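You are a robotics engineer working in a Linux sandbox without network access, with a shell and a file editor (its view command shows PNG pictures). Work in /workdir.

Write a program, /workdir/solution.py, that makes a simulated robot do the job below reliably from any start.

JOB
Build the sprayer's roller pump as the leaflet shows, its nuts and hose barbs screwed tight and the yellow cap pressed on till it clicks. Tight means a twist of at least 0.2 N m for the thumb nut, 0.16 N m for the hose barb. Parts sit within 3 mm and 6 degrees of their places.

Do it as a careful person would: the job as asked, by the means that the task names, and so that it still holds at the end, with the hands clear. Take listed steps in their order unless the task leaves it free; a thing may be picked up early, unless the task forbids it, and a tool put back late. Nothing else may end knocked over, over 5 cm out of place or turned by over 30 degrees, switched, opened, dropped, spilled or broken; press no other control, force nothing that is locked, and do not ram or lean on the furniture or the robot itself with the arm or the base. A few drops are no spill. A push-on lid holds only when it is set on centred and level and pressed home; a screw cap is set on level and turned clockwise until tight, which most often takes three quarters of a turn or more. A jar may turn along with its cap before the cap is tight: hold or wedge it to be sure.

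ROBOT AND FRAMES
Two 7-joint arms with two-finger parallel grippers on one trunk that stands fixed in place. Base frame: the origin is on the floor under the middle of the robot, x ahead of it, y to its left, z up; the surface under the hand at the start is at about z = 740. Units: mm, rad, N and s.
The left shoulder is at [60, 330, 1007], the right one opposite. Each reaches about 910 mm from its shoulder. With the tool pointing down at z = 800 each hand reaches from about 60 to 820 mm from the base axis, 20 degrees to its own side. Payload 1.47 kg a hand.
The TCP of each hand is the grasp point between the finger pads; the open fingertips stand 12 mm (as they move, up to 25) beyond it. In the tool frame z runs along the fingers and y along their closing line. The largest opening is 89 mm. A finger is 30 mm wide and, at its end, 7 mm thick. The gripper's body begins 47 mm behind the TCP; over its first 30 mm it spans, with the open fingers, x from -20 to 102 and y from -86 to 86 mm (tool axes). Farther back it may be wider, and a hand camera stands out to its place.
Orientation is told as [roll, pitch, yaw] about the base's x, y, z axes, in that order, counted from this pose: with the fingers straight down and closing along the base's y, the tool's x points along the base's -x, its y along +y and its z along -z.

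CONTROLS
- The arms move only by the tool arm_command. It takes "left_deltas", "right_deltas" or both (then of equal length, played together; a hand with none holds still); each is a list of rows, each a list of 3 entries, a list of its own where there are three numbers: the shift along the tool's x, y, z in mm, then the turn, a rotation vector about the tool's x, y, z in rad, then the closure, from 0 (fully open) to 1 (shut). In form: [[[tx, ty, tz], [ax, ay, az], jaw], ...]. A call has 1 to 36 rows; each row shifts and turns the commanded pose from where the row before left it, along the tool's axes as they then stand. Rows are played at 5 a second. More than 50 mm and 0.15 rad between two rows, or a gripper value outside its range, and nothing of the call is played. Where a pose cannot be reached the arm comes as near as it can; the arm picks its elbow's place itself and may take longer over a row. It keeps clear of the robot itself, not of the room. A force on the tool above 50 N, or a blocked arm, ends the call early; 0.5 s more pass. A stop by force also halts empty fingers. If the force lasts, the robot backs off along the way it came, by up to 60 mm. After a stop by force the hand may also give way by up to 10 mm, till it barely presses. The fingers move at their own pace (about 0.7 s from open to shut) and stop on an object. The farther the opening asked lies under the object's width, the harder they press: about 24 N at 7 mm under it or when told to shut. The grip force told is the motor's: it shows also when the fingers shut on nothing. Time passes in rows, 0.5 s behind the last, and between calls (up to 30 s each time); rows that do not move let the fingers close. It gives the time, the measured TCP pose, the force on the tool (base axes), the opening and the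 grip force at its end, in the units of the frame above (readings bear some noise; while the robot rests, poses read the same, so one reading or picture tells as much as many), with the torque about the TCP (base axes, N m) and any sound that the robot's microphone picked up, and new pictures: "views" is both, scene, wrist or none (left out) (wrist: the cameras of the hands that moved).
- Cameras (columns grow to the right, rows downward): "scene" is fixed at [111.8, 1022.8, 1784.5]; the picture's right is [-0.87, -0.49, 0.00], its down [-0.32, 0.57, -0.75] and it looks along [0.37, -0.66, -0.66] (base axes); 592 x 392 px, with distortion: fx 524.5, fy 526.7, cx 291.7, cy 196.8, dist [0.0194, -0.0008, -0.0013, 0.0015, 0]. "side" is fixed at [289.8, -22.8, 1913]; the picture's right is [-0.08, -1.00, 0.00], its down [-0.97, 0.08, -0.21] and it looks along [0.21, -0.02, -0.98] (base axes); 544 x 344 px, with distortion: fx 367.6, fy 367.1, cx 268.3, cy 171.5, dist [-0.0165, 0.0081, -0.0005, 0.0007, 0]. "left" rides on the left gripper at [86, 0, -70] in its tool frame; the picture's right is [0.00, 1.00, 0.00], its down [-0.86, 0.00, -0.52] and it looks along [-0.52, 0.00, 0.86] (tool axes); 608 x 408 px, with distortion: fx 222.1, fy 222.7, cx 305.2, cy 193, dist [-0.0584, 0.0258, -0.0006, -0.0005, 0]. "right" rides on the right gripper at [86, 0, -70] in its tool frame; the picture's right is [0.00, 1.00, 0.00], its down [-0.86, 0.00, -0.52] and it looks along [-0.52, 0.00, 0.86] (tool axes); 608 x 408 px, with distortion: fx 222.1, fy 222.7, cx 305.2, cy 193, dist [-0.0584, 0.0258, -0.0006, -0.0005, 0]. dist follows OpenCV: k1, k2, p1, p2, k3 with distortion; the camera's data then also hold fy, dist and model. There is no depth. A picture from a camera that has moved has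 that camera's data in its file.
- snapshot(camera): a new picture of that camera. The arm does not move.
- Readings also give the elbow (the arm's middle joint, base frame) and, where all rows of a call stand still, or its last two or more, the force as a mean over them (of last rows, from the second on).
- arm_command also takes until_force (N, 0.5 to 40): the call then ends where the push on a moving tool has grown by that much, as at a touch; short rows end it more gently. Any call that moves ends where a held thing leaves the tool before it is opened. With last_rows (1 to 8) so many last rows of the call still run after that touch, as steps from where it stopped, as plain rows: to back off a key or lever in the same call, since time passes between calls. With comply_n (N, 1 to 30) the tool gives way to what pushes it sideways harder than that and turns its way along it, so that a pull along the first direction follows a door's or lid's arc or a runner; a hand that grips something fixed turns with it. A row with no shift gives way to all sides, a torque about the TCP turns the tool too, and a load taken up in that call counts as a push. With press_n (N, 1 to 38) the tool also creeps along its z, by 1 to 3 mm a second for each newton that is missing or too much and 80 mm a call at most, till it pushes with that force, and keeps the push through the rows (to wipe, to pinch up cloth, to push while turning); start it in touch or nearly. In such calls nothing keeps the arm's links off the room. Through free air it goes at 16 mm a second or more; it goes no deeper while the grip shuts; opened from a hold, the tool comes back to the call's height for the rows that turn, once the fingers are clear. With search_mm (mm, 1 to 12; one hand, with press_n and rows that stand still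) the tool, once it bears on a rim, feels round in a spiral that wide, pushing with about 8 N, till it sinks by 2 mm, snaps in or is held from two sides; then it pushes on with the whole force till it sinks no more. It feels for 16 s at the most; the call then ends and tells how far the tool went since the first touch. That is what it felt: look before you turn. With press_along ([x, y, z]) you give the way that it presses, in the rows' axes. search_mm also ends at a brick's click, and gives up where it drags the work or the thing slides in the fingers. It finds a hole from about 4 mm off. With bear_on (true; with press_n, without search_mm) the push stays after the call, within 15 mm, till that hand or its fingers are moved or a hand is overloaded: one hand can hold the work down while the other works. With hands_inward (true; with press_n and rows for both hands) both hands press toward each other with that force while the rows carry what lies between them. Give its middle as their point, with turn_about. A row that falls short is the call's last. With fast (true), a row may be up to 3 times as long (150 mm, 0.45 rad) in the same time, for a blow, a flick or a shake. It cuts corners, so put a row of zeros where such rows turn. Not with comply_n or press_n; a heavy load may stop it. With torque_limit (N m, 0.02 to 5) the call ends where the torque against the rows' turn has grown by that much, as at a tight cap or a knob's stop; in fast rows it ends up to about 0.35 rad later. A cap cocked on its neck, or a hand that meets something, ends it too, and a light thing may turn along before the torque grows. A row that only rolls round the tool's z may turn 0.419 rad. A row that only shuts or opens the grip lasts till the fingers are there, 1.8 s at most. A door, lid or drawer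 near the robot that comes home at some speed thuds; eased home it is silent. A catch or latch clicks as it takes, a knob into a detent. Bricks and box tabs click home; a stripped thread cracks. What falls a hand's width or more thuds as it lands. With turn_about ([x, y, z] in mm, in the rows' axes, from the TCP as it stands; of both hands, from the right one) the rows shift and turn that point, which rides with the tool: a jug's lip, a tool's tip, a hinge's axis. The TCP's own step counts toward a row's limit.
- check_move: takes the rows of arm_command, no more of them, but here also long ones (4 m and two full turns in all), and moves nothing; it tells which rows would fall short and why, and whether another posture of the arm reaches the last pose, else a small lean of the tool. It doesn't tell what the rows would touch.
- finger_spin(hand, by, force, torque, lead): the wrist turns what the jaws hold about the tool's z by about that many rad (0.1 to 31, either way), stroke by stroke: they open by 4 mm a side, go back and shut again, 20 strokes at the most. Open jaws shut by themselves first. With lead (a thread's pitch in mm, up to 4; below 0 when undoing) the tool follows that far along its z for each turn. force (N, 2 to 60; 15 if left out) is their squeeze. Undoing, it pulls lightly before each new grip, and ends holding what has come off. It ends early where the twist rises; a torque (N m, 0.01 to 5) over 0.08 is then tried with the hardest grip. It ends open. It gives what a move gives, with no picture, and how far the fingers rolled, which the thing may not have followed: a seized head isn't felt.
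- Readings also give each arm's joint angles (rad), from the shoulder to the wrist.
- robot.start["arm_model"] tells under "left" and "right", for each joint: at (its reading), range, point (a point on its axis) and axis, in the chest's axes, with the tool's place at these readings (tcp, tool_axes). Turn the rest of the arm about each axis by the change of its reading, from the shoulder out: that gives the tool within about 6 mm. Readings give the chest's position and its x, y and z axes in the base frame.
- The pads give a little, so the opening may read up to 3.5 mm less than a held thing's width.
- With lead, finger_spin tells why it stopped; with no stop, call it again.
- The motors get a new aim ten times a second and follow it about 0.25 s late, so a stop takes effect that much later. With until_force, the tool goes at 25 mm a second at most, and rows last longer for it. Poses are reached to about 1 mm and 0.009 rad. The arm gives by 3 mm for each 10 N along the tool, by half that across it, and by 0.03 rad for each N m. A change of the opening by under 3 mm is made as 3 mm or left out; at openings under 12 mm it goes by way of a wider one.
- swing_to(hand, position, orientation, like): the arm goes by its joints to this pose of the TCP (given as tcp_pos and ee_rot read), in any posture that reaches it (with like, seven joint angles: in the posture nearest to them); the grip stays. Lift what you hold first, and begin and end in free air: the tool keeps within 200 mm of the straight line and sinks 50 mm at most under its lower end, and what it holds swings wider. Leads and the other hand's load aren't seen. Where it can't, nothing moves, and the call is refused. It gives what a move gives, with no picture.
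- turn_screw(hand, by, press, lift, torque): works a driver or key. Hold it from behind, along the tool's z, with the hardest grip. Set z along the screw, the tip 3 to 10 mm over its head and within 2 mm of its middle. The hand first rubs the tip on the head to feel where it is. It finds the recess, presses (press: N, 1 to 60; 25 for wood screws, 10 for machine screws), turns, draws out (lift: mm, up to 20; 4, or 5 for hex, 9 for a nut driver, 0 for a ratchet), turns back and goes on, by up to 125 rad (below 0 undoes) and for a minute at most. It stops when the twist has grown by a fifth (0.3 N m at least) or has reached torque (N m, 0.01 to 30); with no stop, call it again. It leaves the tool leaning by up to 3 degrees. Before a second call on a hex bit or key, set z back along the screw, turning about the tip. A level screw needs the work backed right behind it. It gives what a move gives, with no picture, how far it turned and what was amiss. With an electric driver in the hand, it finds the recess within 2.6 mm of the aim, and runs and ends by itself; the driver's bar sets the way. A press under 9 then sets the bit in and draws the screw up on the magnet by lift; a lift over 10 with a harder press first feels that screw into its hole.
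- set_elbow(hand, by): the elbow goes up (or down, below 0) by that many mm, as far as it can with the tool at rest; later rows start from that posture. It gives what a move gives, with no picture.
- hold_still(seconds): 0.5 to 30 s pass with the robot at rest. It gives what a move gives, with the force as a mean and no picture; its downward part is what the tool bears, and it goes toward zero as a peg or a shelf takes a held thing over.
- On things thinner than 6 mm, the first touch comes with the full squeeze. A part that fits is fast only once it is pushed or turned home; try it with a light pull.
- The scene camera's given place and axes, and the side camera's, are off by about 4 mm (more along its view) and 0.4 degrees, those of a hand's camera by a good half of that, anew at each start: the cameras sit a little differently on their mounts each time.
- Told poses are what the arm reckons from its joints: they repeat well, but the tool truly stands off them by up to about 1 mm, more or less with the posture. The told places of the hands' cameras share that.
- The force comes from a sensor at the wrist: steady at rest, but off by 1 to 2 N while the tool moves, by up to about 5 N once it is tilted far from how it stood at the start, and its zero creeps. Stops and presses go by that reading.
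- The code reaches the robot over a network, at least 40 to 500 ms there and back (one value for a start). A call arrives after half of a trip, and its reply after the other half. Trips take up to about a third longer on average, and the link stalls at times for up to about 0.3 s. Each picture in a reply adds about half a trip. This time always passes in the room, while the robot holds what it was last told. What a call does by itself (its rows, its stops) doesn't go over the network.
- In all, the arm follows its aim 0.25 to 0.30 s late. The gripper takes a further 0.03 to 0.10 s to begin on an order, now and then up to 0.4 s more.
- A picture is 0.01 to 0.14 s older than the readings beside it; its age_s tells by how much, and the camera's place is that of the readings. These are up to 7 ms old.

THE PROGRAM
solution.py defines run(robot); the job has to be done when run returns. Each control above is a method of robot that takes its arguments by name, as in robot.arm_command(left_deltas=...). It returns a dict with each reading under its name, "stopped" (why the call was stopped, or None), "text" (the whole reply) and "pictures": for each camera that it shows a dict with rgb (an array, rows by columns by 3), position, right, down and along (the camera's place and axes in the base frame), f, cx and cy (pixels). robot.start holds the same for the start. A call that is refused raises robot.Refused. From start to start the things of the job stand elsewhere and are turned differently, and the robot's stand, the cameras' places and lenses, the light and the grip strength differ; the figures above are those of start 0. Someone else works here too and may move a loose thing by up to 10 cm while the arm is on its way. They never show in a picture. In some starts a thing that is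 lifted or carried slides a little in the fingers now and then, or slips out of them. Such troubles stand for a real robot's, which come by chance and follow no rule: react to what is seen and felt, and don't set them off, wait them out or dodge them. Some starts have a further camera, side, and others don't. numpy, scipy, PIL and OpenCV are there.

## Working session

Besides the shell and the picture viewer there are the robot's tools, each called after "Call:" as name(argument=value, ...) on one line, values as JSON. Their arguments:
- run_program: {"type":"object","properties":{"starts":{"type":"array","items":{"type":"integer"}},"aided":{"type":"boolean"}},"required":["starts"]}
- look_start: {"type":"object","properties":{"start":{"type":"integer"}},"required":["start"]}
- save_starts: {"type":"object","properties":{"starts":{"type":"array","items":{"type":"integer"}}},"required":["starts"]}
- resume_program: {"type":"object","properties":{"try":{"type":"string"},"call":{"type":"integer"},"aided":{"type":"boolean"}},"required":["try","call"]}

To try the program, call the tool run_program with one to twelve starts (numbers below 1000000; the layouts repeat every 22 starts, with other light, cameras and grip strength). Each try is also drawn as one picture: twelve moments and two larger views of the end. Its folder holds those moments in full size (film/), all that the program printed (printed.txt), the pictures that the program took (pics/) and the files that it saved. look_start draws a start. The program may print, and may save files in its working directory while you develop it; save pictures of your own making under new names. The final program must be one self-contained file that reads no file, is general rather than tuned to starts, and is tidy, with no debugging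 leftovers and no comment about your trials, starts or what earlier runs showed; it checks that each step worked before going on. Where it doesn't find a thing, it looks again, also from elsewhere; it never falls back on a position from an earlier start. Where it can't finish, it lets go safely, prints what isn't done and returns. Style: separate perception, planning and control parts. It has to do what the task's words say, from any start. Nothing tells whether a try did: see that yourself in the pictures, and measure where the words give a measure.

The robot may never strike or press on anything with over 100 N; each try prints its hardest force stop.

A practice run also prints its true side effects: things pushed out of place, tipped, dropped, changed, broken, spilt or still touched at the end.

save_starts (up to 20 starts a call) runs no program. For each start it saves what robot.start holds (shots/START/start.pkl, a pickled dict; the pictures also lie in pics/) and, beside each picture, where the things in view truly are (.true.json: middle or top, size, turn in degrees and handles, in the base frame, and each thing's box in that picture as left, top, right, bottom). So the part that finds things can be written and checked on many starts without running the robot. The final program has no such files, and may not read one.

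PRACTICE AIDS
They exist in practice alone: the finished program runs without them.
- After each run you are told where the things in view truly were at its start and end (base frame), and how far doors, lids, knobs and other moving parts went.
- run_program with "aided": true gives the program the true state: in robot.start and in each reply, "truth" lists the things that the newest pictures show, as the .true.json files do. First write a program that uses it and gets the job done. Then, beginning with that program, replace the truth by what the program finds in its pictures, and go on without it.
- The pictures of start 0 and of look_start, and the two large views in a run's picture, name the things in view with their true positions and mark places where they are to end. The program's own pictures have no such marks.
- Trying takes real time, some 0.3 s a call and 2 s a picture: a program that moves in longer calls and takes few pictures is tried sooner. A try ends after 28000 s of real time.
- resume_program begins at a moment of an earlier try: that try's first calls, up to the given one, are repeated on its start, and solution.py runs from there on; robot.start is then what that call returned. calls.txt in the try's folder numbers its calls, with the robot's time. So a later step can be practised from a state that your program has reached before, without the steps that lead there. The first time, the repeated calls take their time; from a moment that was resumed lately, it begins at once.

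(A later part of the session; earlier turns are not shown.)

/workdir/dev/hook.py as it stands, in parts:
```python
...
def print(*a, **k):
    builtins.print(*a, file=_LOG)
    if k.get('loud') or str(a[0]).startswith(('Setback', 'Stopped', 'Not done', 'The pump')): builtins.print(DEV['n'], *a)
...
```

View /tmp/ends0.png

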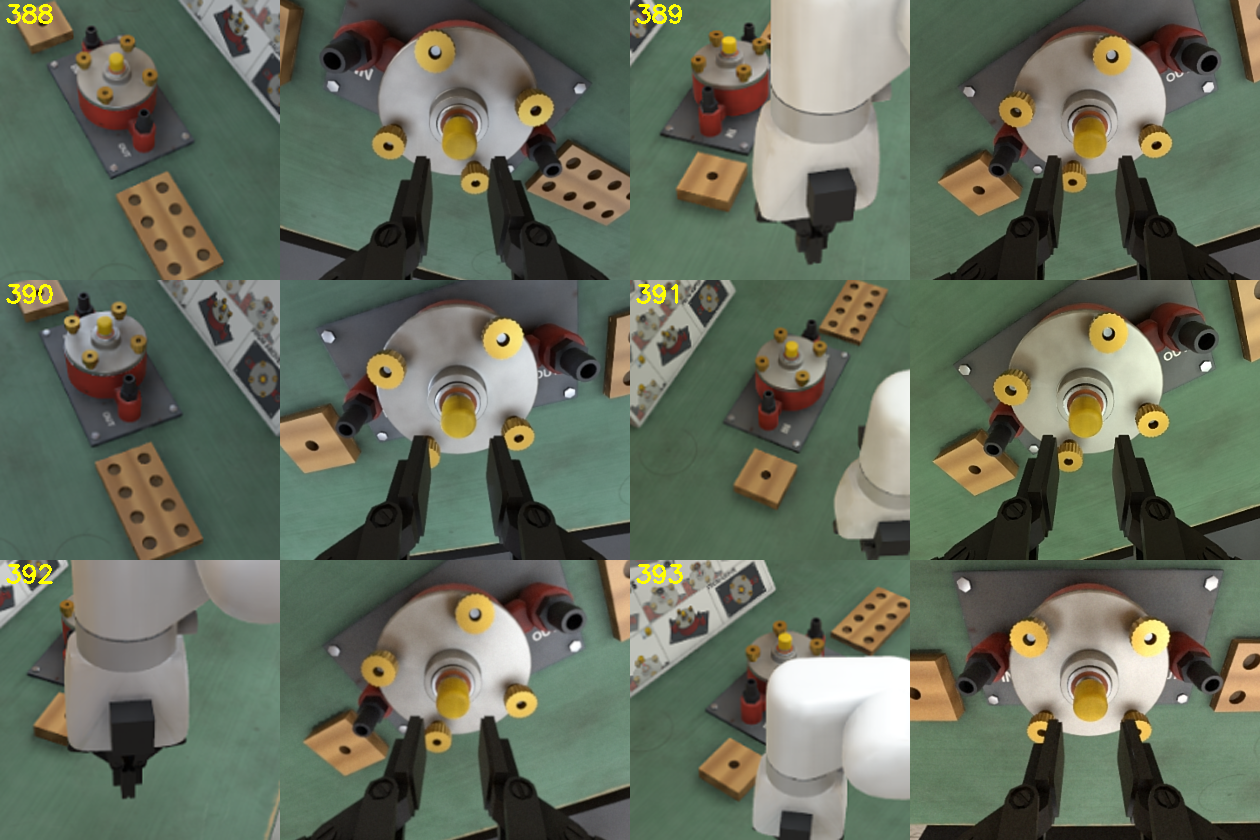

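View /tmp/ends1.png

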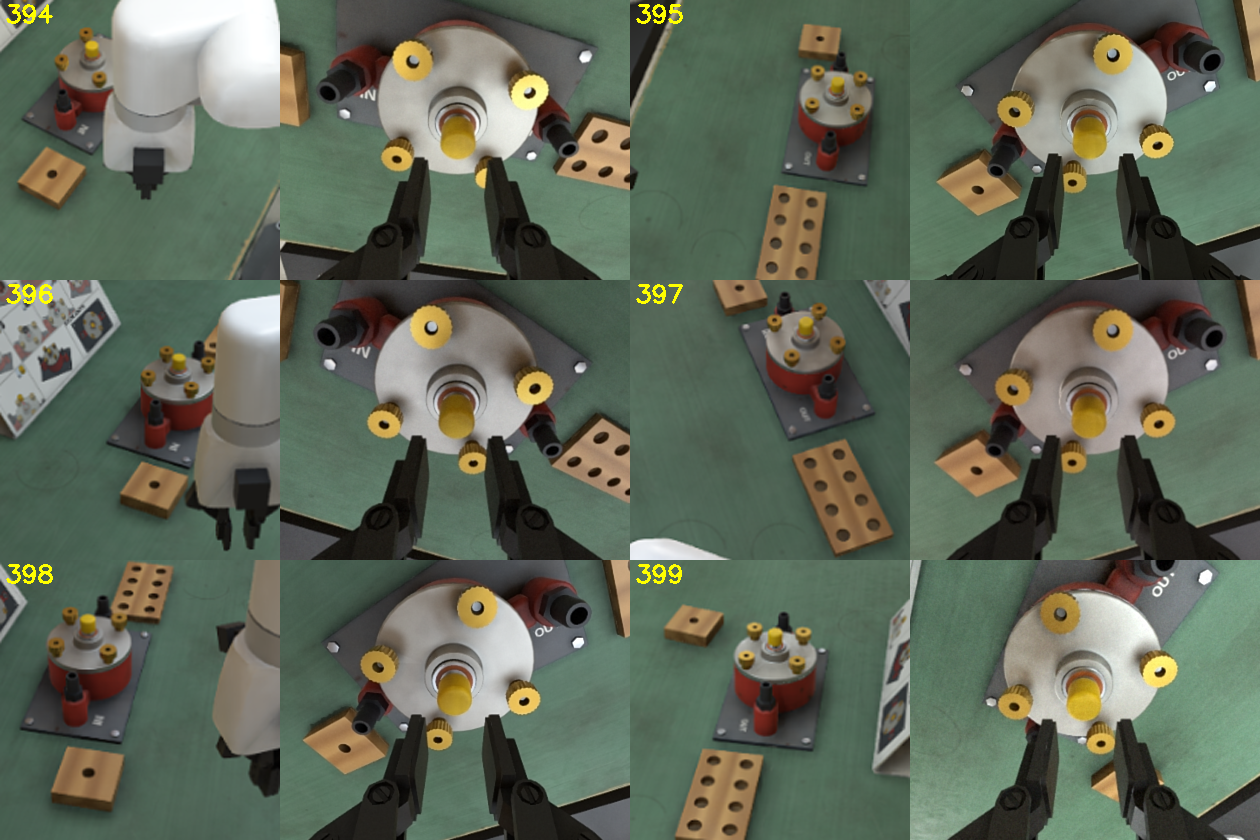

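Call:
run_program(starts=[400,401,402,403,404,405,406,407,408,409,410,411], aided=false)

```text
start 400: the program ran to its end; ended at 1863 s after 1105 calls; force stops 0; side effects: none; picture: runs/063_start400/film.png
truly, at the start (base frame, mm): slotted rotor middle [454.0, 77.0, 795.0], turned -22.0 degrees; pump roller middle [697.0, -206.0, 762.0], turned 97.0 degrees; pump roller middle [454.0, -204.0, 762.0], turned -78.0 degrees; pump roller middle [729.0, -280.0, 762.0], turned 67.0 degrees; pump roller middle [450.0, -65.0, 762.0], turned -66.0 degrees; pump roller middle [521.0, -120.0, 762.0], turned 17.0 degrees; pump roller middle [756.0, -173.0, 762.0], turned 147.0 degrees; pump roller middle [477.0, -359.0, 762.0], turned -16.0 degrees; pump roller middle [522.0, -256.0, 762.0], turned 127.0 degrees; end plate middle [521.0, 393.0, 752.0], turned -55.0 degrees; shaft seal middle [862.0, 350.0, 744.0], turned -99.0 degrees; pump bearing middle [771.0, 296.0, 745.0], turned 76.0 degrees; thumb nut middle [593.0, -454.0, 751.0], turned 91.0 degrees; thumb nut middle [762.0, -429.0, 751.0], turned -63.0 degrees; thumb nut middle [406.0, -286.0, 751.0], turned -156.0 degrees; thumb nut middle [773.0, 39.0, 751.0], turned 31.0 degrees
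truly, at the end (base frame, mm): slotted rotor middle [650.0, 0.0, 808.0], turned 1.0 degrees; pump roller middle [651.0, -34.0, 792.0], turned 137.0 degrees; pump roller middle [627.0, 23.0, 792.0], turned -45.0 degrees; pump roller middle [673.0, -23.0, 792.0], turned 54.0 degrees; pump roller middle [673.0, 24.0, 792.0], turned 16.0 degrees; pump roller middle [651.0, 34.0, 792.0], turned -11.0 degrees; pump roller middle [684.0, 0.0, 792.0], turned 117.0 degrees; pump roller middle [626.0, -25.0, 792.0], turned 145.0 degrees; end plate middle [651.0, 0.0, 827.0], turned -90.0 degrees; shaft seal middle [651.0, -1.0, 827.0], turned -52.0 degrees; pump bearing middle [651.0, 0.0, 836.0], turned 45.0 degrees; thumb nut middle [609.0, 41.0, 834.0], turned 131.0 degrees; thumb nut middle [609.0, -41.0, 834.0], turned -22.0 degrees; thumb nut middle [691.0, 41.0, 834.0], turned -130.0 degrees; thumb nut middle [691.0, -41.0, 834.0], turned -20.0 degrees; hose barb middle [650.0, 100.0, 811.0], turned 43.0 degrees
Setback: the fingers missed the seal.
Setback: the left arm did not get there: stopped in row 5 (left hand): the held thing left the tool; the commanded pose is now the measured one.
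Setback: the right arm did not get there: stopped in row 4 (right hand): the held thing left the tool; the commanded pose is now the measured one.
Setback: the cap is not where it was.
The pump is built.

start 401: the program ran to its end; ended at 1719 s after 852 calls; force stops 0; side effects: none; picture: runs/063_start401/film.png
truly, at the start (base frame, mm): slotted rotor middle [653.0, 356.0, 792.0], turned 26.0 degrees; pump roller middle [728.0, -15.0, 762.0], turned 168.0 degrees; pump roller middle [644.0, -215.0, 762.0], turned -131.0 degrees; pump roller middle [444.0, 87.0, 762.0], turned 51.0 degrees; pump roller middle [424.0, -153.0, 762.0], turned -25.0 degrees; pump roller middle [482.0, -248.0, 762.0], turned 4.0 degrees; pump roller middle [663.0, -61.0, 762.0], turned -106.0 degrees; pump roller middle [711.0, 157.0, 762.0], turned 21.0 degrees; pump roller middle [647.0, -131.0, 762.0], turned 47.0 degrees; end plate middle [615.0, 554.0, 752.0], turned 59.0 degrees; shaft seal middle [367.0, 237.0, 744.0], turned 64.0 degrees; pump bearing middle [733.0, 299.0, 745.0], turned -23.0 degrees; thumb nut middle [314.0, -26.0, 751.0], turned -34.0 degrees; thumb nut middle [413.0, -7.0, 751.0], turned -82.0 degrees; thumb nut middle [823.0, -225.0, 751.0], turned -18.0 degrees; thumb nut middle [767.0, -303.0, 751.0], turned 163.0 degrees
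truly, at the end (base frame, mm): slotted rotor middle [600.0, 100.0, 808.0], turned 1.0 degrees; pump roller middle [601.0, 67.0, 792.0], turned -153.0 degrees; pump roller middle [575.0, 124.0, 792.0], turned -163.0 degrees; pump roller middle [624.0, 76.0, 792.0], turned 76.0 degrees; pump roller middle [633.0, 101.0, 792.0], turned 11.0 degrees; pump roller middle [599.0, 132.0, 792.0], turned 3.0 degrees; pump roller middle [577.0, 76.0, 792.0], turned -101.0 degrees; pump roller middle [623.0, 123.0, 792.0], turned 63.0 degrees; pump roller middle [567.0, 99.0, 792.0], turned 62.0 degrees; end plate middle [601.0, 99.0, 827.0], turned 0.0 degrees; shaft seal middle [600.0, 99.0, 827.0], turned 50.0 degrees; pump bearing middle [600.0, 100.0, 836.0], turned -66.0 degrees; thumb nut middle [641.0, 141.0, 834.0], turned 7.0 degrees; thumb nut middle [559.0, 141.0, 834.0], turned -94.0 degrees; thumb nut middle [641.0, 59.0, 834.0], turned -9.0 degrees; thumb nut middle [559.0, 59.0, 834.0], turned -170.0 degrees
Setback: the left arm did not get there: stopped in row 5 (left hand): the held thing left the tool; the commanded pose is now the measured one.
The pump is built.

start 402: the program ran to its end; ended at 2019 s after 965 calls; force stops 0; side effects: none; picture: runs/063_start402/film.png
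truly, at the start (base frame, mm): slotted rotor middle [374.0, 275.0, 795.0], turned 172.0 degrees; pump roller middle [679.0, -72.0, 762.0], turned 151.0 degrees; pump roller middle [481.0, -46.0, 762.0], turned -151.0 degrees; pump roller middle [643.0, -237.0, 762.0], turned -68.0 degrees; pump roller middle [777.0, -270.0, 762.0], turned 32.0 degrees; pump roller middle [474.0, 249.0, 762.0], turned -99.0 degrees; pump roller middle [753.0, 186.0, 762.0], turned -41.0 degrees; pump roller middle [788.0, -149.0, 762.0], turned -12.0 degrees; pump roller middle [729.0, 113.0, 762.0], turned 42.0 degrees; end plate middle [582.0, 611.0, 752.0], turned 66.0 degrees; shaft seal middle [816.0, 524.0, 744.0], turned 32.0 degrees; pump bearing middle [911.0, 455.0, 745.0], turned 77.0 degrees; thumb nut middle [749.0, -98.0, 751.0], turned 93.0 degrees; thumb nut middle [595.0, -215.0, 751.0], turned -128.0 degrees; thumb nut middle [690.0, -10.0, 751.0], turned 96.0 degrees; thumb nut middle [656.0, -146.0, 751.0], turned 133.0 degrees
truly, at the end (base frame, mm): slotted rotor middle [600.0, 200.0, 808.0], turned 137.0 degrees; pump roller middle [567.0, 199.0, 792.0], turned -166.0 degrees; pump roller middle [623.0, 224.0, 792.0], turned -71.0 degrees; pump roller middle [624.0, 178.0, 792.0], turned 7.0 degrees; pump roller middle [601.0, 167.0, 792.0], turned 41.0 degrees; pump roller middle [633.0, 201.0, 792.0], turned -149.0 degrees; pump roller middle [577.0, 222.0, 792.0], turned -30.0 degrees; pump roller middle [577.0, 175.0, 792.0], turned 81.0 degrees; pump roller middle [599.0, 233.0, 792.0], turned -11.0 degrees; end plate middle [601.0, 200.0, 827.0], turned 0.0 degrees; shaft seal middle [600.0, 200.0, 827.0], turned -60.0 degrees; pump bearing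 middle [600.0, 200.0, 836.0], turned -36.0 degrees; thumb nut middle [641.0, 159.0, 834.0], turned 133.0 degrees; thumb nut middle [559.0, 159.0, 834.0], turned -101.0 degrees; thumb nut middle [641.0, 241.0, 834.0], turned 110.0 degrees; thumb nut middle [559.0, 241.0, 834.0], turned 171.0 degrees
Setback: the rotor is not where it was.
The pump is built.

start 403: the program ran to its end; ended at 1468 s after 837 calls; force stops 0; side effects: none; picture: runs/063_start403/film.png
truly, at the start (base frame, mm): slotted rotor middle [700.0, -99.0, 795.0], turned -80.0 degrees; pump roller middle [696.0, -416.0, 762.0], turned -122.0 degrees; pump roller middle [401.0, 4.0, 762.0], turned 105.0 degrees; pump roller middle [676.0, -312.0, 762.0], turned 6.0 degrees; pump roller middle [708.0, -203.0, 762.0], turned 124.0 degrees; pump roller middle [556.0, -400.0, 762.0], turned -68.0 degrees; pump roller middle [645.0, -182.0, 762.0], turned 160.0 degrees; pump roller middle [800.0, -302.0, 762.0], turned -13.0 degrees; pump roller middle [358.0, -232.0, 762.0], turned 28.0 degrees; end plate middle [728.0, 309.0, 752.0], turned -15.0 degrees; shaft seal middle [466.0, 363.0, 744.0], turned 129.0 degrees; pump bearing middle [446.0, 261.0, 745.0], turned -66.0 degrees; thumb nut middle [489.0, -46.0, 751.0], turned 170.0 degrees; thumb nut middle [688.0, -261.0, 751.0], turned 55.0 degrees; thumb nut middle [737.0, -285.0, 751.0], turned -5.0 degrees; thumb nut middle [782.0, -346.0, 751.0], turned -90.0 degrees
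truly, at the end (base frame, mm): slotted rotor middle [600.0, 0.0, 808.0], turned -42.0 degrees; pump roller middle [602.0, -33.0, 792.0], turned -27.0 degrees; pump roller middle [598.0, 33.0, 792.0], turned 114.0 degrees; pump roller middle [578.0, -25.0, 792.0], turned 43.0 degrees; pump roller middle [625.0, -23.0, 792.0], turned 78.0 degrees; pump roller middle [567.0, -2.0, 792.0], turned 176.0 degrees; pump roller middle [634.0, 1.0, 792.0], turned 35.0 degrees; pump roller middle [623.0, 25.0, 792.0], turned 38.0 degrees; end plate middle [600.0, 0.0, 827.0], turned -90.0 degrees; shaft seal middle [600.0, 0.0, 827.0], turned 104.0 degrees; pump bearing middle [600.0, 0.0, 836.0], turned -76.0 degrees; thumb nut middle [641.0, 41.0, 834.0], turned -47.0 degrees; thumb nut middle [559.0, 41.0, 834.0], turned 96.0 degrees; thumb nut middle [559.0, -41.0, 834.0], turned 19.0 degrees; thumb nut middle [641.0, -41.0, 834.0], turned -66.0 degrees; hose barb middle [600.0, -100.0, 811.0], turned 40.0 degrees
The pump is built.

start 404: the program ran to its end; ended at 1978 s after 997 calls; force stops 0; side effects: none; picture: runs/063_start404/film.png
truly, at the start (base frame, mm): slotted rotor middle [384.0, 197.0, 795.0], turned -128.0 degrees; pump roller middle [485.0, 49.0, 762.0], turned -53.0 degrees; pump roller middle [848.0, -21.0, 762.0], turned 105.0 degrees; pump roller middle [764.0, -97.0, 762.0], turned 133.0 degrees; pump roller middle [655.0, -66.0, 762.0], turned 179.0 degrees; pump roller middle [691.0, 303.0, 762.0], turned 80.0 degrees; pump roller middle [418.0, -20.0, 762.0], turned 72.0 degrees; pump roller middle [378.0, -14.0, 762.0], turned 35.0 degrees; pump roller middle [407.0, -145.0, 762.0], turned -165.0 degrees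; end plate middle [540.0, 624.0, 752.0], turned -156.0 degrees; shaft seal middle [481.0, 273.0, 744.0], turned 167.0 degrees; pump bearing middle [808.0, 578.0, 745.0], turned 89.0 degrees; thumb nut middle [722.0, 177.0, 751.0], turned 178.0 degrees; thumb nut middle [558.0, -235.0, 751.0], turned -94.0 degrees; thumb nut middle [784.0, -28.0, 751.0], turned 0.0 degrees; thumb nut middle [489.0, 115.0, 751.0], turned 149.0 degrees
truly, at the end (base frame, mm): slotted rotor middle [600.0, 200.0, 808.0], turned -134.0 degrees; pump roller middle [600.0, 234.0, 792.0], turned -83.0 degrees; pump roller middle [601.0, 166.0, 792.0], turned 20.0 degrees; pump roller middle [624.0, 176.0, 792.0], turned -174.0 degrees; pump roller middle [577.0, 176.0, 792.0], turned -115.0 degrees; pump roller middle [567.0, 200.0, 792.0], turned 63.0 degrees; pump roller middle [623.0, 223.0, 792.0], turned 131.0 degrees; pump roller middle [634.0, 200.0, 792.0], turned 41.0 degrees; pump roller middle [577.0, 223.0, 792.0], turned 176.0 degrees; end plate middle [601.0, 200.0, 827.0], turned 180.0 degrees; shaft seal middle [601.0, 200.0, 827.0], turned 138.0 degrees; pump bearing middle [600.0, 200.0, 836.0], turned 37.0 degrees; thumb nut middle [559.0, 241.0, 834.0], turned -157.0 degrees; thumb nut middle [559.0, 159.0, 834.0], turned -65.0 degrees; thumb nut middle [641.0, 159.0, 834.0], turned 85.0 degrees; thumb nut middle [641.0, 241.0, 834.0], turned 176.0 degrees
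Setback: the left arm did not get there: stopped in row 5 (left hand): the held thing left the tool; the commanded pose is now the measured one.
Setback: the left arm did not get there: stopped in row 6 (left hand): the held thing left the tool; the commanded pose is now the measured one.
The pump is built.

start 405: the program ran to its end; ended at 1704 s after 969 calls; force stops 0; side effects: none; picture: runs/063_start405/film.png
truly, at the start (base frame, mm): slotted rotor middle [674.0, 255.0, 795.0], turned 180.0 degrees; pump roller middle [478.0, -190.0, 762.0], turned -93.0 degrees; pump roller middle [481.0, 228.0, 762.0], turned 28.0 degrees; pump roller middle [759.0, 135.0, 762.0], turned -112.0 degrees; pump roller middle [668.0, -237.0, 762.0], turned 6.0 degrees; pump roller middle [541.0, -284.0, 762.0], turned 137.0 degrees; pump roller middle [766.0, -253.0, 762.0], turned -154.0 degrees; pump roller middle [612.0, -376.0, 762.0], turned -101.0 degrees; pump roller middle [751.0, 55.0, 762.0], turned 87.0 degrees; end plate middle [588.0, 565.0, 752.0], turned -36.0 degrees; shaft seal middle [431.0, 368.0, 744.0], turned 40.0 degrees; pump bearing middle [781.0, 387.0, 745.0], turned -39.0 degrees; thumb nut middle [672.0, -83.0, 751.0], turned 7.0 degrees; thumb nut middle [472.0, 21.0, 751.0], turned -168.0 degrees; thumb nut middle [383.0, 22.0, 751.0], turned -94.0 degrees; thumb nut middle [692.0, -35.0, 751.0], turned -162.0 degrees
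truly, at the end (base frame, mm): slotted rotor middle [600.0, 100.0, 808.0], turned -179.0 degrees; pump roller middle [623.0, 123.0, 792.0], turned -19.0 degrees; pump roller middle [633.0, 100.0, 792.0], turned 27.0 degrees; pump roller middle [600.0, 67.0, 792.0], turned -125.0 degrees; pump roller middle [577.0, 76.0, 792.0], turned 33.0 degrees; pump roller middle [577.0, 124.0, 792.0], turned 109.0 degrees; pump roller middle [624.0, 76.0, 792.0], turned -139.0 degrees; pump roller middle [566.0, 100.0, 792.0], turned -67.0 degrees; pump roller middle [600.0, 133.0, 792.0], turned 62.0 degrees; end plate middle [601.0, 100.0, 827.0], turned -90.0 degrees; shaft seal middle [601.0, 100.0, 827.0], turned 15.0 degrees; pump bearing middle [601.0, 100.0, 836.0], turned -75.0 degrees; thumb nut middle [559.0, 59.0, 834.0], turned 1.0 degrees; thumb nut middle [559.0, 141.0, 834.0], turned -100.0 degrees; thumb nut middle [641.0, 141.0, 834.0], turned -66.0 degrees; thumb nut middle [641.0, 59.0, 834.0], turned 98.0 degrees
Setback: the right arm did not get there: stopped in row 5 (right hand): the held thing left the tool; the commanded pose is now the measured one.
Setback: the right arm did not get there: stopped in row 5 (right hand): the held thing left the tool; the commanded pose is now the measured one.
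The pump is built.

start 406: the program ran to its end; ended at 1587 s after 914 calls; force stops 0; side effects: none; picture: runs/063_start406/film.png
truly, at the start (base frame, mm): slotted rotor middle [450.0, 224.0, 792.0], turned 135.0 degrees; pump roller middle [484.0, -70.0, 762.0], turned 21.0 degrees; pump roller middle [481.0, -265.0, 762.0], turned 146.0 degrees; pump roller middle [466.0, 93.0, 762.0], turned 22.0 degrees; pump roller middle [757.0, -130.0, 762.0], turned -173.0 degrees; pump roller middle [794.0, -252.0, 762.0], turned 72.0 degrees; pump roller middle [641.0, -328.0, 762.0], turned 149.0 degrees; pump roller middle [761.0, -77.0, 762.0], turned 83.0 degrees; pump roller middle [443.0, -161.0, 762.0], turned -103.0 degrees; end plate middle [497.0, 403.0, 752.0], turned -73.0 degrees; shaft seal middle [891.0, 258.0, 744.0], turned 123.0 degrees; pump bearing middle [727.0, 191.0, 745.0], turned 43.0 degrees; thumb nut middle [750.0, -441.0, 751.0], turned -116.0 degrees; thumb nut middle [717.0, -275.0, 751.0], turned 83.0 degrees; thumb nut middle [739.0, -386.0, 751.0], turned 21.0 degrees; thumb nut middle [713.0, -181.0, 751.0], turned 164.0 degrees
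truly, at the end (base frame, mm): slotted rotor middle [600.0, 0.0, 808.0], turned 136.0 degrees; pump roller middle [568.0, 0.0, 792.0], turned 2.0 degrees; pump roller middle [601.0, -33.0, 792.0], turned -148.0 degrees; pump roller middle [577.0, 23.0, 792.0], turned 48.0 degrees; pump roller middle [633.0, 0.0, 792.0], turned -172.0 degrees; pump roller middle [600.0, 33.0, 792.0], turned 145.0 degrees; pump roller middle [624.0, 24.0, 792.0], turned 58.0 degrees; pump roller middle [578.0, -24.0, 792.0], turned -26.0 degrees; end plate middle [601.0, -1.0, 827.0], turned -90.0 degrees; shaft seal middle [601.0, 0.0, 827.0], turned 34.0 degrees; pump bearing middle [601.0, 0.0, 836.0], turned -33.0 degrees; thumb nut middle [641.0, -41.0, 834.0], turned -78.0 degrees; thumb nut middle [641.0, 41.0, 834.0], turned 109.0 degrees; thumb nut middle [559.0, -41.0, 834.0], turned 105.0 degrees; thumb nut middle [559.0, 41.0, 834.0], turned 159.0 degrees; hose barb middle [600.0, 100.0, 811.0], turned -36.0 degrees
The pump is built.

start 407: the program ran to its end; ended at 1659 s after 895 calls; force stops 0; side effects: none; picture: runs/063_start407/film.png
truly, at the start (base frame, mm): slotted rotor middle [408.0, 56.0, 795.0], turned 170.0 degrees; pump roller middle [381.0, -137.0, 762.0], turned 93.0 degrees; pump roller middle [651.0, -213.0, 762.0], turned 156.0 degrees; pump roller middle [756.0, 26.0, 762.0], turned -62.0 degrees; pump roller middle [624.0, -68.0, 762.0], turned 100.0 degrees; pump roller middle [628.0, -286.0, 762.0], turned -92.0 degrees; pump roller middle [746.0, -16.0, 762.0], turned -46.0 degrees; pump roller middle [736.0, -86.0, 762.0], turned -170.0 degrees; pump roller middle [665.0, -122.0, 762.0], turned 178.0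 degrees; end plate middle [599.0, 473.0, 752.0], turned -96.0 degrees; shaft seal middle [675.0, 302.0, 744.0], turned -88.0 degrees; pump bearing middle [843.0, 400.0, 745.0], turned -132.0 degrees; thumb nut middle [734.0, 219.0, 751.0], turned 160.0 degrees; thumb nut middle [392.0, -200.0, 751.0], turned 133.0 degrees; thumb nut middle [449.0, -220.0, 751.0], turned 133.0 degrees; thumb nut middle [779.0, -237.0, 751.0], turned -2.0 degrees
truly, at the end (base frame, mm): slotted rotor middle [600.0, 100.0, 808.0], turned 179.0 degrees; pump roller middle [624.0, 123.0, 792.0], turned 178.0 degrees; pump roller middle [568.0, 101.0, 792.0], turned -167.0 degrees; pump roller middle [599.0, 65.0, 792.0], turned -97.0 degrees; pump roller middle [601.0, 133.0, 792.0], turned 61.0 degrees; pump roller middle [578.0, 124.0, 792.0], turned -124.0 degrees; pump roller middle [633.0, 100.0, 792.0], turned -12.0 degrees; pump roller middle [624.0, 76.0, 792.0], turned 141.0 degrees; pump roller middle [576.0, 77.0, 792.0], turned -169.0 degrees; end plate middle [601.0, 100.0, 827.0], turned -90.0 degrees; shaft seal middle [601.0, 100.0, 827.0], turned -100.0 degrees; pump bearing middle [601.0, 100.0, 836.0], turned -175.0 degrees; thumb nut middle [559.0, 59.0, 834.0], turned -174.0 degrees; thumb nut middle [641.0, 141.0, 834.0], turned 161.0 degrees; thumb nut middle [559.0, 141.0, 834.0], turned 158.0 degrees; thumb nut middle [641.0, 59.0, 834.0], turned 24.0 degrees
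The pump is built.

start 408: the program ran to its end; ended at 1398 s after 811 calls; force stops 0; side effects: none; picture: runs/063_start408/film.png
truly, at the start (base frame, mm): slotted rotor middle [357.0, 215.0, 792.0], turned 103.0 degrees; pump roller middle [729.0, 146.0, 762.0], turned -25.0 degrees; pump roller middle [395.0, -123.0, 762.0], turned 24.0 degrees; pump roller middle [484.0, -341.0, 762.0], turned 11.0 degrees; pump roller middle [476.0, -24.0, 762.0], turned -81.0 degrees; pump roller middle [598.0, -407.0, 762.0], turned 68.0 degrees; pump roller middle [732.0, -29.0, 762.0], turned 161.0 degrees; pump roller middle [780.0, -139.0, 762.0], turned 178.0 degrees; pump roller middle [724.0, -289.0, 762.0], turned 110.0 degrees; end plate middle [711.0, 579.0, 752.0], turned -20.0 degrees; shaft seal middle [733.0, 260.0, 744.0], turned -172.0 degrees; pump bearing middle [620.0, 316.0, 745.0], turned 38.0 degrees; thumb nut middle [747.0, 86.0, 751.0], turned -7.0 degrees; thumb nut middle [451.0, 98.0, 751.0], turned -168.0 degrees; thumb nut middle [574.0, -324.0, 751.0], turned 71.0 degrees; thumb nut middle [693.0, -138.0, 751.0], turned 10.0 degrees
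truly, at the end (base frame, mm): slotted rotor middle [600.0, 100.0, 808.0], turned 180.0 degrees; pump roller middle [623.0, 122.0, 792.0], turned 13.0 degrees; pump roller middle [634.0, 100.0, 792.0], turned 50.0 degrees; pump roller middle [576.0, 124.0, 792.0], turned -19.0 degrees; pump roller middle [623.0, 77.0, 792.0], turned -51.0 degrees; pump roller middle [568.0, 100.0, 792.0], turned 108.0 degrees; pump roller middle [600.0, 67.0, 792.0], turned -171.0 degrees; pump roller middle [601.0, 133.0, 792.0], turned -159.0 degrees; pump roller middle [576.0, 76.0, 792.0], turned 138.0 degrees; end plate middle [601.0, 100.0, 827.0], turned -90.0 degrees; shaft seal middle [600.0, 100.0, 827.0], turned 114.0 degrees; pump bearing middle [600.0, 100.0, 836.0], turned 41.0 degrees; thumb nut middle [641.0, 59.0, 834.0], turned -28.0 degrees; thumb nut middle [641.0, 141.0, 834.0], turned -156.0 degrees; thumb nut middle [559.0, 141.0, 834.0], turned 112.0 degrees; thumb nut middle [559.0, 59.0, 834.0], turned 19.0 degrees
The pump is built.

start 409: the program ran to its end; ended at 2540 s after 1167 calls; force stops 0; side effects: none; picture: runs/063_start409/film.png
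truly, at the start (base frame, mm): slotted rotor middle [687.0, 336.0, 795.0], turned 27.0 degrees; pump roller middle [493.0, -33.0, 762.0], turned -166.0 degrees; pump roller middle [476.0, 71.0, 762.0], turned 149.0 degrees; pump roller middle [423.0, -57.0, 762.0], turned 16.0 degrees; pump roller middle [740.0, -233.0, 762.0], turned 92.0 degrees; pump roller middle [692.0, -202.0, 762.0], turned 82.0 degrees; pump roller middle [415.0, 117.0, 762.0], turned -114.0 degrees; pump roller middle [380.0, -295.0, 762.0], turned -123.0 degrees; pump roller middle [561.0, -325.0, 762.0], turned -168.0 degrees; end plate middle [625.0, 542.0, 752.0], turned 68.0 degrees; shaft seal middle [750.0, 224.0, 744.0], turned -80.0 degrees; pump bearing middle [459.0, 321.0, 745.0], turned -32.0 degrees; thumb nut middle [730.0, -41.0, 751.0], turned -143.0 degrees; thumb nut middle [654.0, -335.0, 751.0], turned 11.0 degrees; thumb nut middle [444.0, -148.0, 751.0], turned -82.0 degrees; thumb nut middle [673.0, -144.0, 751.0], turned -177.0 degrees
truly, at the end (base frame, mm): slotted rotor middle [601.0, 100.0, 808.0], turned 3.0 degrees; pump roller middle [599.0, 132.0, 792.0], turned -5.0 degrees; pump roller middle [624.0, 78.0, 792.0], turned 40.0 degrees; pump roller middle [602.0, 65.0, 792.0], turned 102.0 degrees; pump roller middle [633.0, 101.0, 792.0], turned -91.0 degrees; pump roller middle [568.0, 98.0, 792.0], turned -90.0 degrees; pump roller middle [577.0, 73.0, 792.0], turned -142.0 degrees; end plate middle [601.0, 99.0, 827.0], turned 0.0 degrees; shaft seal middle [601.0, 99.0, 827.0], turned -153.0 degrees; pump bearing middle [601.0, 99.0, 836.0], turned -63.0 degrees; thumb nut middle [641.0, 59.0, 834.0], turned -146.0 degrees; thumb nut middle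 [559.0, 141.0, 834.0], turned 52.0 degrees; thumb nut middle [641.0, 141.0, 834.0], turned -55.0 degrees; thumb nut middle [559.0, 59.0, 834.0], turned -154.0 degrees; hose barb middle [749.0, 110.0, 753.0], turned -164.0 degrees; hose barb middle [600.0, 0.0, 813.0], turned -75.0 degrees
Setback: the hose barb does not screw in as it should.
Setback: the right arm did not get there: stopped in row 8 (right hand): the held thing left the tool; the commanded pose is now the measured one.
Setback: the left arm did not get there: it fell short.
Setback: the left arm did not get there: stopped in row 4 (left hand): the held thing left the tool; the commanded pose is now the measured one.
Setback: the right arm did not get there: it fell short.
Setback: the right arm did not get there: stopped in row 4 (right hand): the held thing left the tool; the commanded pose is now the measured one.
Setback: the left arm did not get there: it fell short.
Setback: the left arm did not get there: stopped in row 4 (left hand): the held thing left the tool; the commanded pose is now the measured one.
Setback: the right arm did not get there: it fell short.
Setback: the right arm did not get there: stopped in row 4 (right hand): the held thing left the tool; the commanded pose is now the measured one.
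Setback: the left arm did not get there: it fell short.
Setback: the left arm did not get there: stopped in row 4 (left hand): the held thing left the tool; the commanded pose is now the measured one.
Setback: the right arm did not get there: it fell short.
Setback: the right arm did not get there: stopped in row 4 (right hand): the held thing left the tool; the commanded pose is now the measured one.
Setback: the left arm did not get there: it fell short.
Setback: the left arm did not get there: stopped in row 4 (left hand): the held thing left the tool; the commanded pose is now the measured one.
Not done: hose barb 1, hose barb 2, cap 1

start 410: the program ran to its end; ended at 1378 s after 817 calls; force stops 0; side effects: none; picture: runs/063_start410/film.png
truly, at the start (base frame, mm): slotted rotor middle [673.0, 306.0, 795.0], turned 170.0 degrees; pump roller middle [388.0, 67.0, 762.0], turned 9.0 degrees; pump roller middle [569.0, -323.0, 762.0], turned 39.0 degrees; pump roller middle [656.0, -93.0, 762.0], turned 19.0 degrees; pump roller middle [754.0, -125.0, 762.0], turned 69.0 degrees; pump roller middle [706.0, -195.0, 762.0], turned 68.0 degrees; pump roller middle [405.0, 140.0, 762.0], turned 134.0 degrees; pump roller middle [478.0, -102.0, 762.0], turned -87.0 degrees; pump roller middle [585.0, -226.0, 766.0], turned -90.0 degrees; end plate middle [514.0, 474.0, 752.0], turned -110.0 degrees; shaft seal middle [466.0, 232.0, 744.0], turned -42.0 degrees; pump bearing middle [659.0, 484.0, 745.0], turned -122.0 degrees; thumb nut middle [687.0, -316.0, 751.0], turned 84.0 degrees; thumb nut middle [632.0, -351.0, 751.0], turned -77.0 degrees; thumb nut middle [446.0, 28.0, 751.0], turned -118.0 degrees; thumb nut middle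 [786.0, -237.0, 751.0], turned -80.0 degrees
truly, at the end (base frame, mm): slotted rotor middle [600.0, 99.0, 808.0], turned 135.0 degrees; pump roller middle [624.0, 123.0, 792.0], turned 97.0 degrees; pump roller middle [577.0, 123.0, 792.0], turned 1.0 degrees; pump roller middle [576.0, 76.0, 792.0], turned 38.0 degrees; pump roller middle [623.0, 77.0, 792.0], turned 34.0 degrees; pump roller middle [600.0, 65.0, 792.0], turned 124.0 degrees; pump roller middle [633.0, 100.0, 792.0], turned 156.0 degrees; pump roller middle [601.0, 133.0, 792.0], turned -101.0 degrees; pump roller middle [568.0, 100.0, 792.0], turned -75.0 degrees; end plate middle [601.0, 99.0, 827.0], turned -180.0 degrees; shaft seal middle [600.0, 99.0, 827.0], turned -45.0 degrees; pump bearing middle [600.0, 99.0, 836.0], turned -164.0 degrees; thumb nut middle [559.0, 59.0, 834.0], turned 108.0 degrees; thumb nut middle [559.0, 141.0, 834.0], turned -37.0 degrees; thumb nut middle [641.0, 141.0, 834.0], turned -92.0 degrees; thumb nut middle [641.0, 59.0, 834.0], turned -55.0 degrees
The pump is built.

start 411: the program ran to its end; ended at 1633 s after 869 calls; force stops 0; side effects: none; picture: runs/063_start411/film.png
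truly, at the start (base frame, mm): slotted rotor middle [539.0, -97.0, 803.0], turned 69.0 degrees; pump roller middle [483.0, 4.0, 762.0], turned 63.0 degrees; pump roller middle [406.0, 31.0, 762.0], turned 53.0 degrees; pump roller middle [754.0, -350.0, 762.0], turned 171.0 degrees; pump roller middle [431.0, -308.0, 762.0], turned 82.0 degrees; pump roller middle [473.0, -415.0, 762.0], turned -31.0 degrees; pump roller middle [740.0, -53.0, 762.0], turned 143.0 degrees; pump roller middle [748.0, -160.0, 762.0], turned -128.0 degrees; pump roller middle [752.0, -269.0, 762.0], turned 53.0 degrees; end plate middle [570.0, 463.0, 752.0], turned -106.0 degrees; shaft seal middle [719.0, 88.0, 744.0], turned -155.0 degrees; pump bearing middle [671.0, 307.0, 745.0], turned 178.0 degrees; thumb nut middle [432.0, -15.0, 751.0], turned -108.0 degrees; thumb nut middle [827.0, -285.0, 751.0], turned -43.0 degrees; thumb nut middle [625.0, -412.0, 751.0], turned -118.0 degrees; thumb nut middle [528.0, -443.0, 751.0], turned 162.0 degrees
truly, at the end (base frame, mm): slotted rotor middle [600.0, 0.0, 808.0], turned 92.0 degrees; pump roller middle [599.0, 34.0, 792.0], turned 27.0 degrees; pump roller middle [623.0, 24.0, 792.0], turned 133.0 degrees; pump roller middle [577.0, -26.0, 792.0], turned -168.0 degrees; pump roller middle [576.0, 23.0, 792.0], turned 46.0 degrees; pump roller middle [568.0, -1.0, 792.0], turned 16.0 degrees; pump roller middle [633.0, 0.0, 792.0], turned 151.0 degrees; pump roller middle [624.0, -23.0, 792.0], turned 164.0 degrees; pump roller middle [601.0, -35.0, 792.0], turned 123.0 degrees; end plate middle [601.0, -1.0, 827.0], turned 180.0 degrees; shaft seal middle [600.0, -1.0, 827.0], turned 174.0 degrees; pump bearing middle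 [600.0, 0.0, 836.0], turned 147.0 degrees; thumb nut middle [641.0, 41.0, 834.0], turned -96.0 degrees; thumb nut middle [641.0, -41.0, 834.0], turned -49.0 degrees; thumb nut middle [559.0, -41.0, 834.0], turned -78.0 degrees; thumb nut middle [559.0, 41.0, 834.0], turned -159.0 degrees
The pump is built.
```

```bash
cd /workdir; head -5 runs/062_start389/calls.txt; ls runs/062_start389/pics | head -8; cat runs/062_start389/pics/$(ls runs/062_start389/pics | grep json | tail -1) | cut -c1-500; grep -v "swing_to\|snapshot" runs/062_start389/calls.txt | tail -25 | cut -c1-200
```

```text
1 2.7 s swing_to
2 7.3 s swing_to
3 7.5 s snapshot
4 9.8 s swing_to
5 10.0 s snapshot
000_left.json
000_left.png
000_right.json
000_right.png
000_scene.json
000_scene.png
000_side.json
000_side.png
{"position": [556.8, -25.0, 970.8], "right": [0.2084, 0.978, 0.0024], "down": [0.8347, -0.1791, 0.5208], "along": [0.5097, -0.1066, -0.8537], "f": 222.1, "cx": 305.2, "cy": 193.0, "fy": 222.7, "dist": [-0.0584, 0.0258, -0.0006, -0.0005, 0], "model": "radial", "age_s": 0.016}
1145 2040.2 s arm_command
1146 2041.8 s arm_command
1148 2043.1 s arm_command
1149 2044.1 s arm_command
1150 2046.4 s arm_command
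1151 2047.9 s arm_command
1152 2049.8 s arm_command
1154 2055.8 s arm_command
1155 2057.1 s arm_command
1157 2058.6 s arm_command
1158 2060.4 s arm_command
1159 2062.0 s arm_command
1160 2063.7 s arm_command
1161 2065.0 s arm_command
1164 2068.2 s arm_command
1166 2069.8 s arm_command
1167 2072.4 s arm_command
1168 2073.9 s arm_command
1169 2075.6 s arm_command
1171 2076.8 s arm_command
1172 2077.9 s arm_command
1173 2080.2 s arm_command
1174 2081.8 s arm_command
1175 2083.4 s arm_command
1176 2084.9 s arm_command
```

```bash
cd /workdir; ls runs/063_start409 | head; cat runs/063_start409/printed.txt | head -5; python - <<'E'
L=[l.split() for l in open('/workdir/runs/063_start409/calls.txt')]
prev=0; out=[]
for l in L[690:900]:
    t=float(l[1]); out.append(f"{l[0]}:{l[3][:2]}{t-prev:.1f}"); prev=t
print(' '.join(out))
E
```

```text
calls.txt
film
film.png
pics
printed.txt
solution.py
Setback: the hose barb does not screw in as it should.
Setback: the right arm did not get there: stopped in row 8 (right hand): the held thing left the tool; the commanded pose is now the measured one.
Setback: the left arm did not get there: it fell short.
Setback: the left arm did not get there: stopped in row 4 (left hand): the held thing left the tool; the commanded pose is now the measured one.
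Setback: the right arm did not get there: it fell short.
691:ar1416.9 692:sn0.3 693:ar1.8 694:ar2.5 695:ar1.3 696:ar1.9 697:ar1.5 698:sw1.6 699:sn0.4 700:ar1.9 701:sn0.4 702:ar1.7 703:ar2.3 704:ar2.3 705:ar1.7 706:ar1.3 707:ar3.5 708:ar1.8 709:ar3.6 710:ar1.3 711:ar1.3 712:ar3.5 713:ar1.3 714:ar7.3 715:ar1.7 716:ar1.4 717:ar3.5 718:ar1.2 719:ar7.4 720:ar1.7 721:ar1.3 722:ar3.5 723:ar1.5 724:ar9.7 725:ar1.7 726:ar1.3 727:ar3.5 728:ar1.4 729:ar8.8 730:ar1.7 731:ar1.3 732:ar3.5 733:ar1.4 734:ar8.5 735:ar1.7 736:ar1.3 737:ar3.5 738:ar1.5 739:ar8.9 740:ar1.8 741:ar1.4 742:ar3.5 743:ar2.0 744:ar8.9 745:ar1.7 746:ar1.3 747:ar3.6 748:ar1.6 749:ar1.8 750:ar1.3 751:ar3.6 752:ar1.5 753:ar3.5 754:ar1.7 755:ar1.3 756:ar3.5 757:ar1.5 758:ar3.5 759:ar1.7 760:ar1.3 761:ar3.6 762:ar1.7 763:ar3.5 764:ar1.9 765:ar1.3 766:ar3.6 767:ar1.5 768:ar3.5 769:ar1.7 770:ar1.2 771:ar3.5 772:ar1.5 773:ar3.5 774:ar1.9 775:ar1.3 776:ar3.5 777:ar1.5 778:ar3.5 779:ar1.7 780:ar1.4 781:ar3.6 782:ar2.2 783:ar3.5 784:ar1.7 785:ar1.3 786:ar3.5 787:ar1.6 788:ar3.6 789:ar1.7 790:ar1.4 791:ar3.5 792:ar1.5 793:ar3.5 794:ar1.8 795:ar1.3 796:ar3.7 797:ar1.5 798:ar3.5 799:ar3.0 800:ar1.3 801:ar2.5 802:sw6.0 803:ar1.7 804:sn0.3 805:sw2.2 806:sn0.4 807:sw2.1 808:sn0.4 809:sw2.3 810:sn0.3 811:sw2.3 812:sn0.4 813:sw2.4 814:sn0.4 815:sw2.5 816:sn0.3 817:sw3.1 818:sn0.3 819:sw3.1 820:sn0.4 821:sw3.1 822:sn0.5 823:sw2.1 824:sw2.0 825:sw4.7 826:ar1.7 827:sn0.3 828:sw2.6 829:sn0.3 830:sw2.9 831:sn0.3 832:sw2.2 833:sn0.3 834:sw1.8 835:sn0.3 836:sw3.0 837:sn0.3 838:sw5.5 839:sn0.4 840:sw3.1 841:sn0.4 842:sw3.1 843:sn0.3 844:sw3.1 845:sn0.3 846:sw35.0 847:ar1.6 848:sn0.3 849:ar1.8 850:ar2.5 851:ar1.2 852:ar2.0 853:ar1.6 854:ar1.3 855:sw2.8 856:ar1.7 857:sn0.3 858:sw2.5 859:sn0.4 860:sw2.7 861:sn0.3 862:sw2.1 863:sn0.4 864:sw1.8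 865:sn0.3 866:sw2.9 867:sn0.4 868:sw3.1 869:sn0.3 870:sw3.0 871:sn0.3 872:sw3.2 873:sn0.3 874:sw3.1 875:sn0.4 876:sw5.7 877:sw2.2 878:sw2.1 879:sn0.3 880:sw2.6 881:sn0.3 882:sw2.1 883:sn0.3 884:sw2.1 885:sn0.4 886:sw2.1 887:sn0.4 888:sw2.2 889:sn0.4 890:sw4.2 891:sn0.6 892:sw3.1 893:sn0.3 894:sw3.1 895:sn0.4 896:sw3.0 897:sn0.4 898:sw32.8 899:ar1.5 900:sn0.3
```

View /workdir/runs/063_start409/film.png

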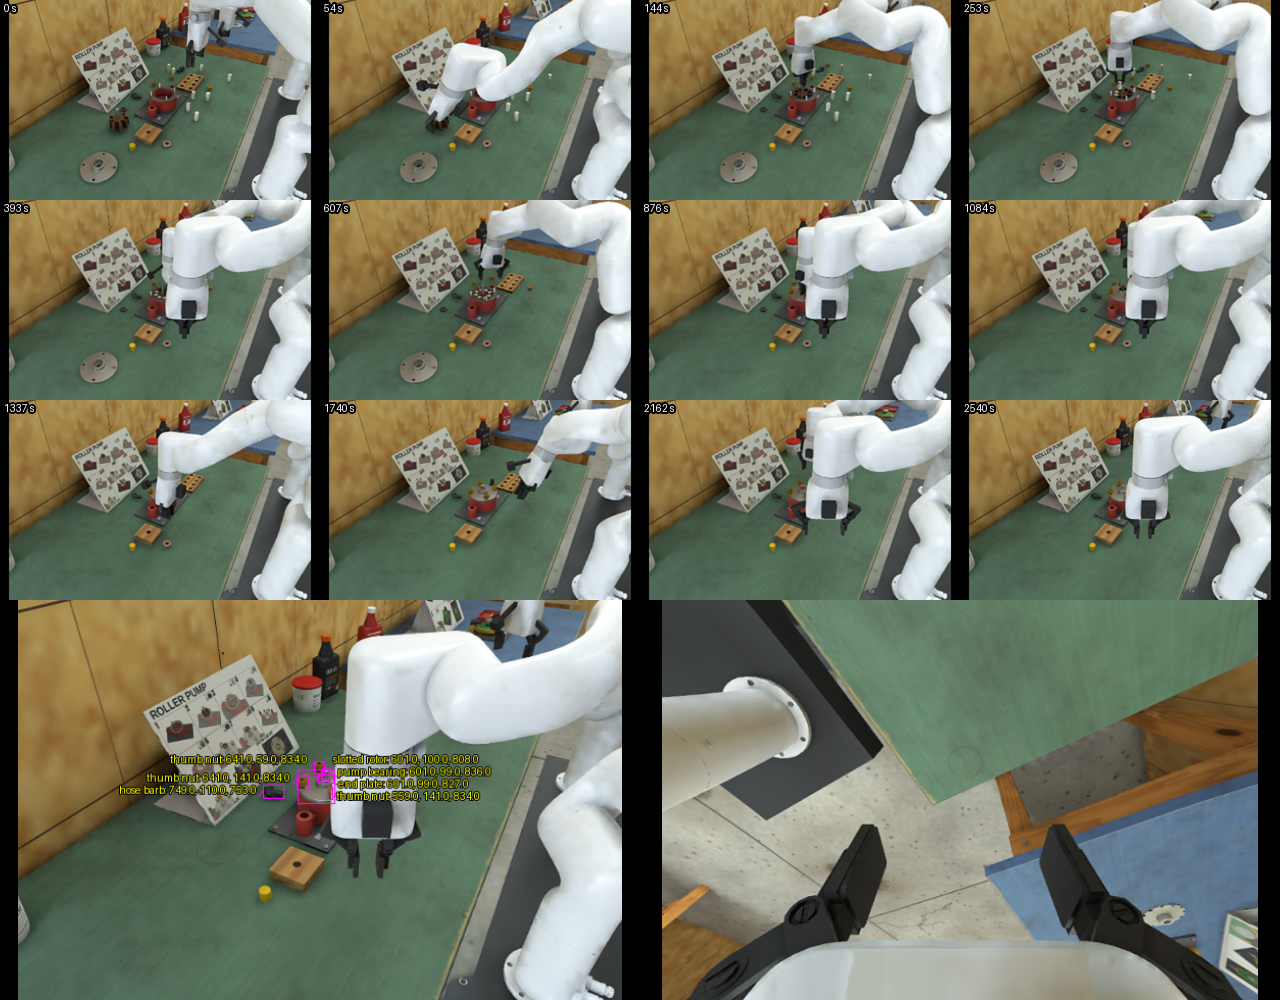

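```bash
cd /workdir; ls runs/063_start409/pics | awk -F_ '$1>660 && $1<860' | grep png | tr '\n' ' '; python - <<'E'
import cv2,glob,numpy as np,json
d='/workdir/runs/063_start409/pics/'
fs=sorted(glob.glob(d+'*t.png'),key=lambda f:int(f.split('/')[-1].split('_')[0]))
print(len(fs),fs[-3:])
E
python - <<'E'
L=[l.split() for l in open('/workdir/runs/063_start409/calls.txt')]
k=0
for l in L:
    if l[3]=='snapshot':
        k+=1
        if 660<int(l[0])<860: print(l[0],k,end='; ')
E
```

```text
674_right.png 685_left.png 692_left.png 694_left.png 699_left.png 709_left.png 716_left.png 718_left.png 723_left.png 734_right.png 750_right.png 757_right.png 759_right.png 254 ['/workdir/runs/063_start409/pics/1222_left.png', '/workdir/runs/063_start409/pics/1224_left.png', '/workdir/runs/063_start409/pics/1227_left.png']
661 100; 666 101; 677 102; 692 103; 699 104; 701 105; 804 106; 806 107; 808 108; 810 109; 812 110; 814 111; 816 112; 818 113; 820 114; 822 115; 827 116; 829 117; 831 118; 833 119; 835 120; 837 121; 839 122; 841 123; 843 124; 845 125; 848 126; 857 127; 859 128; 
```

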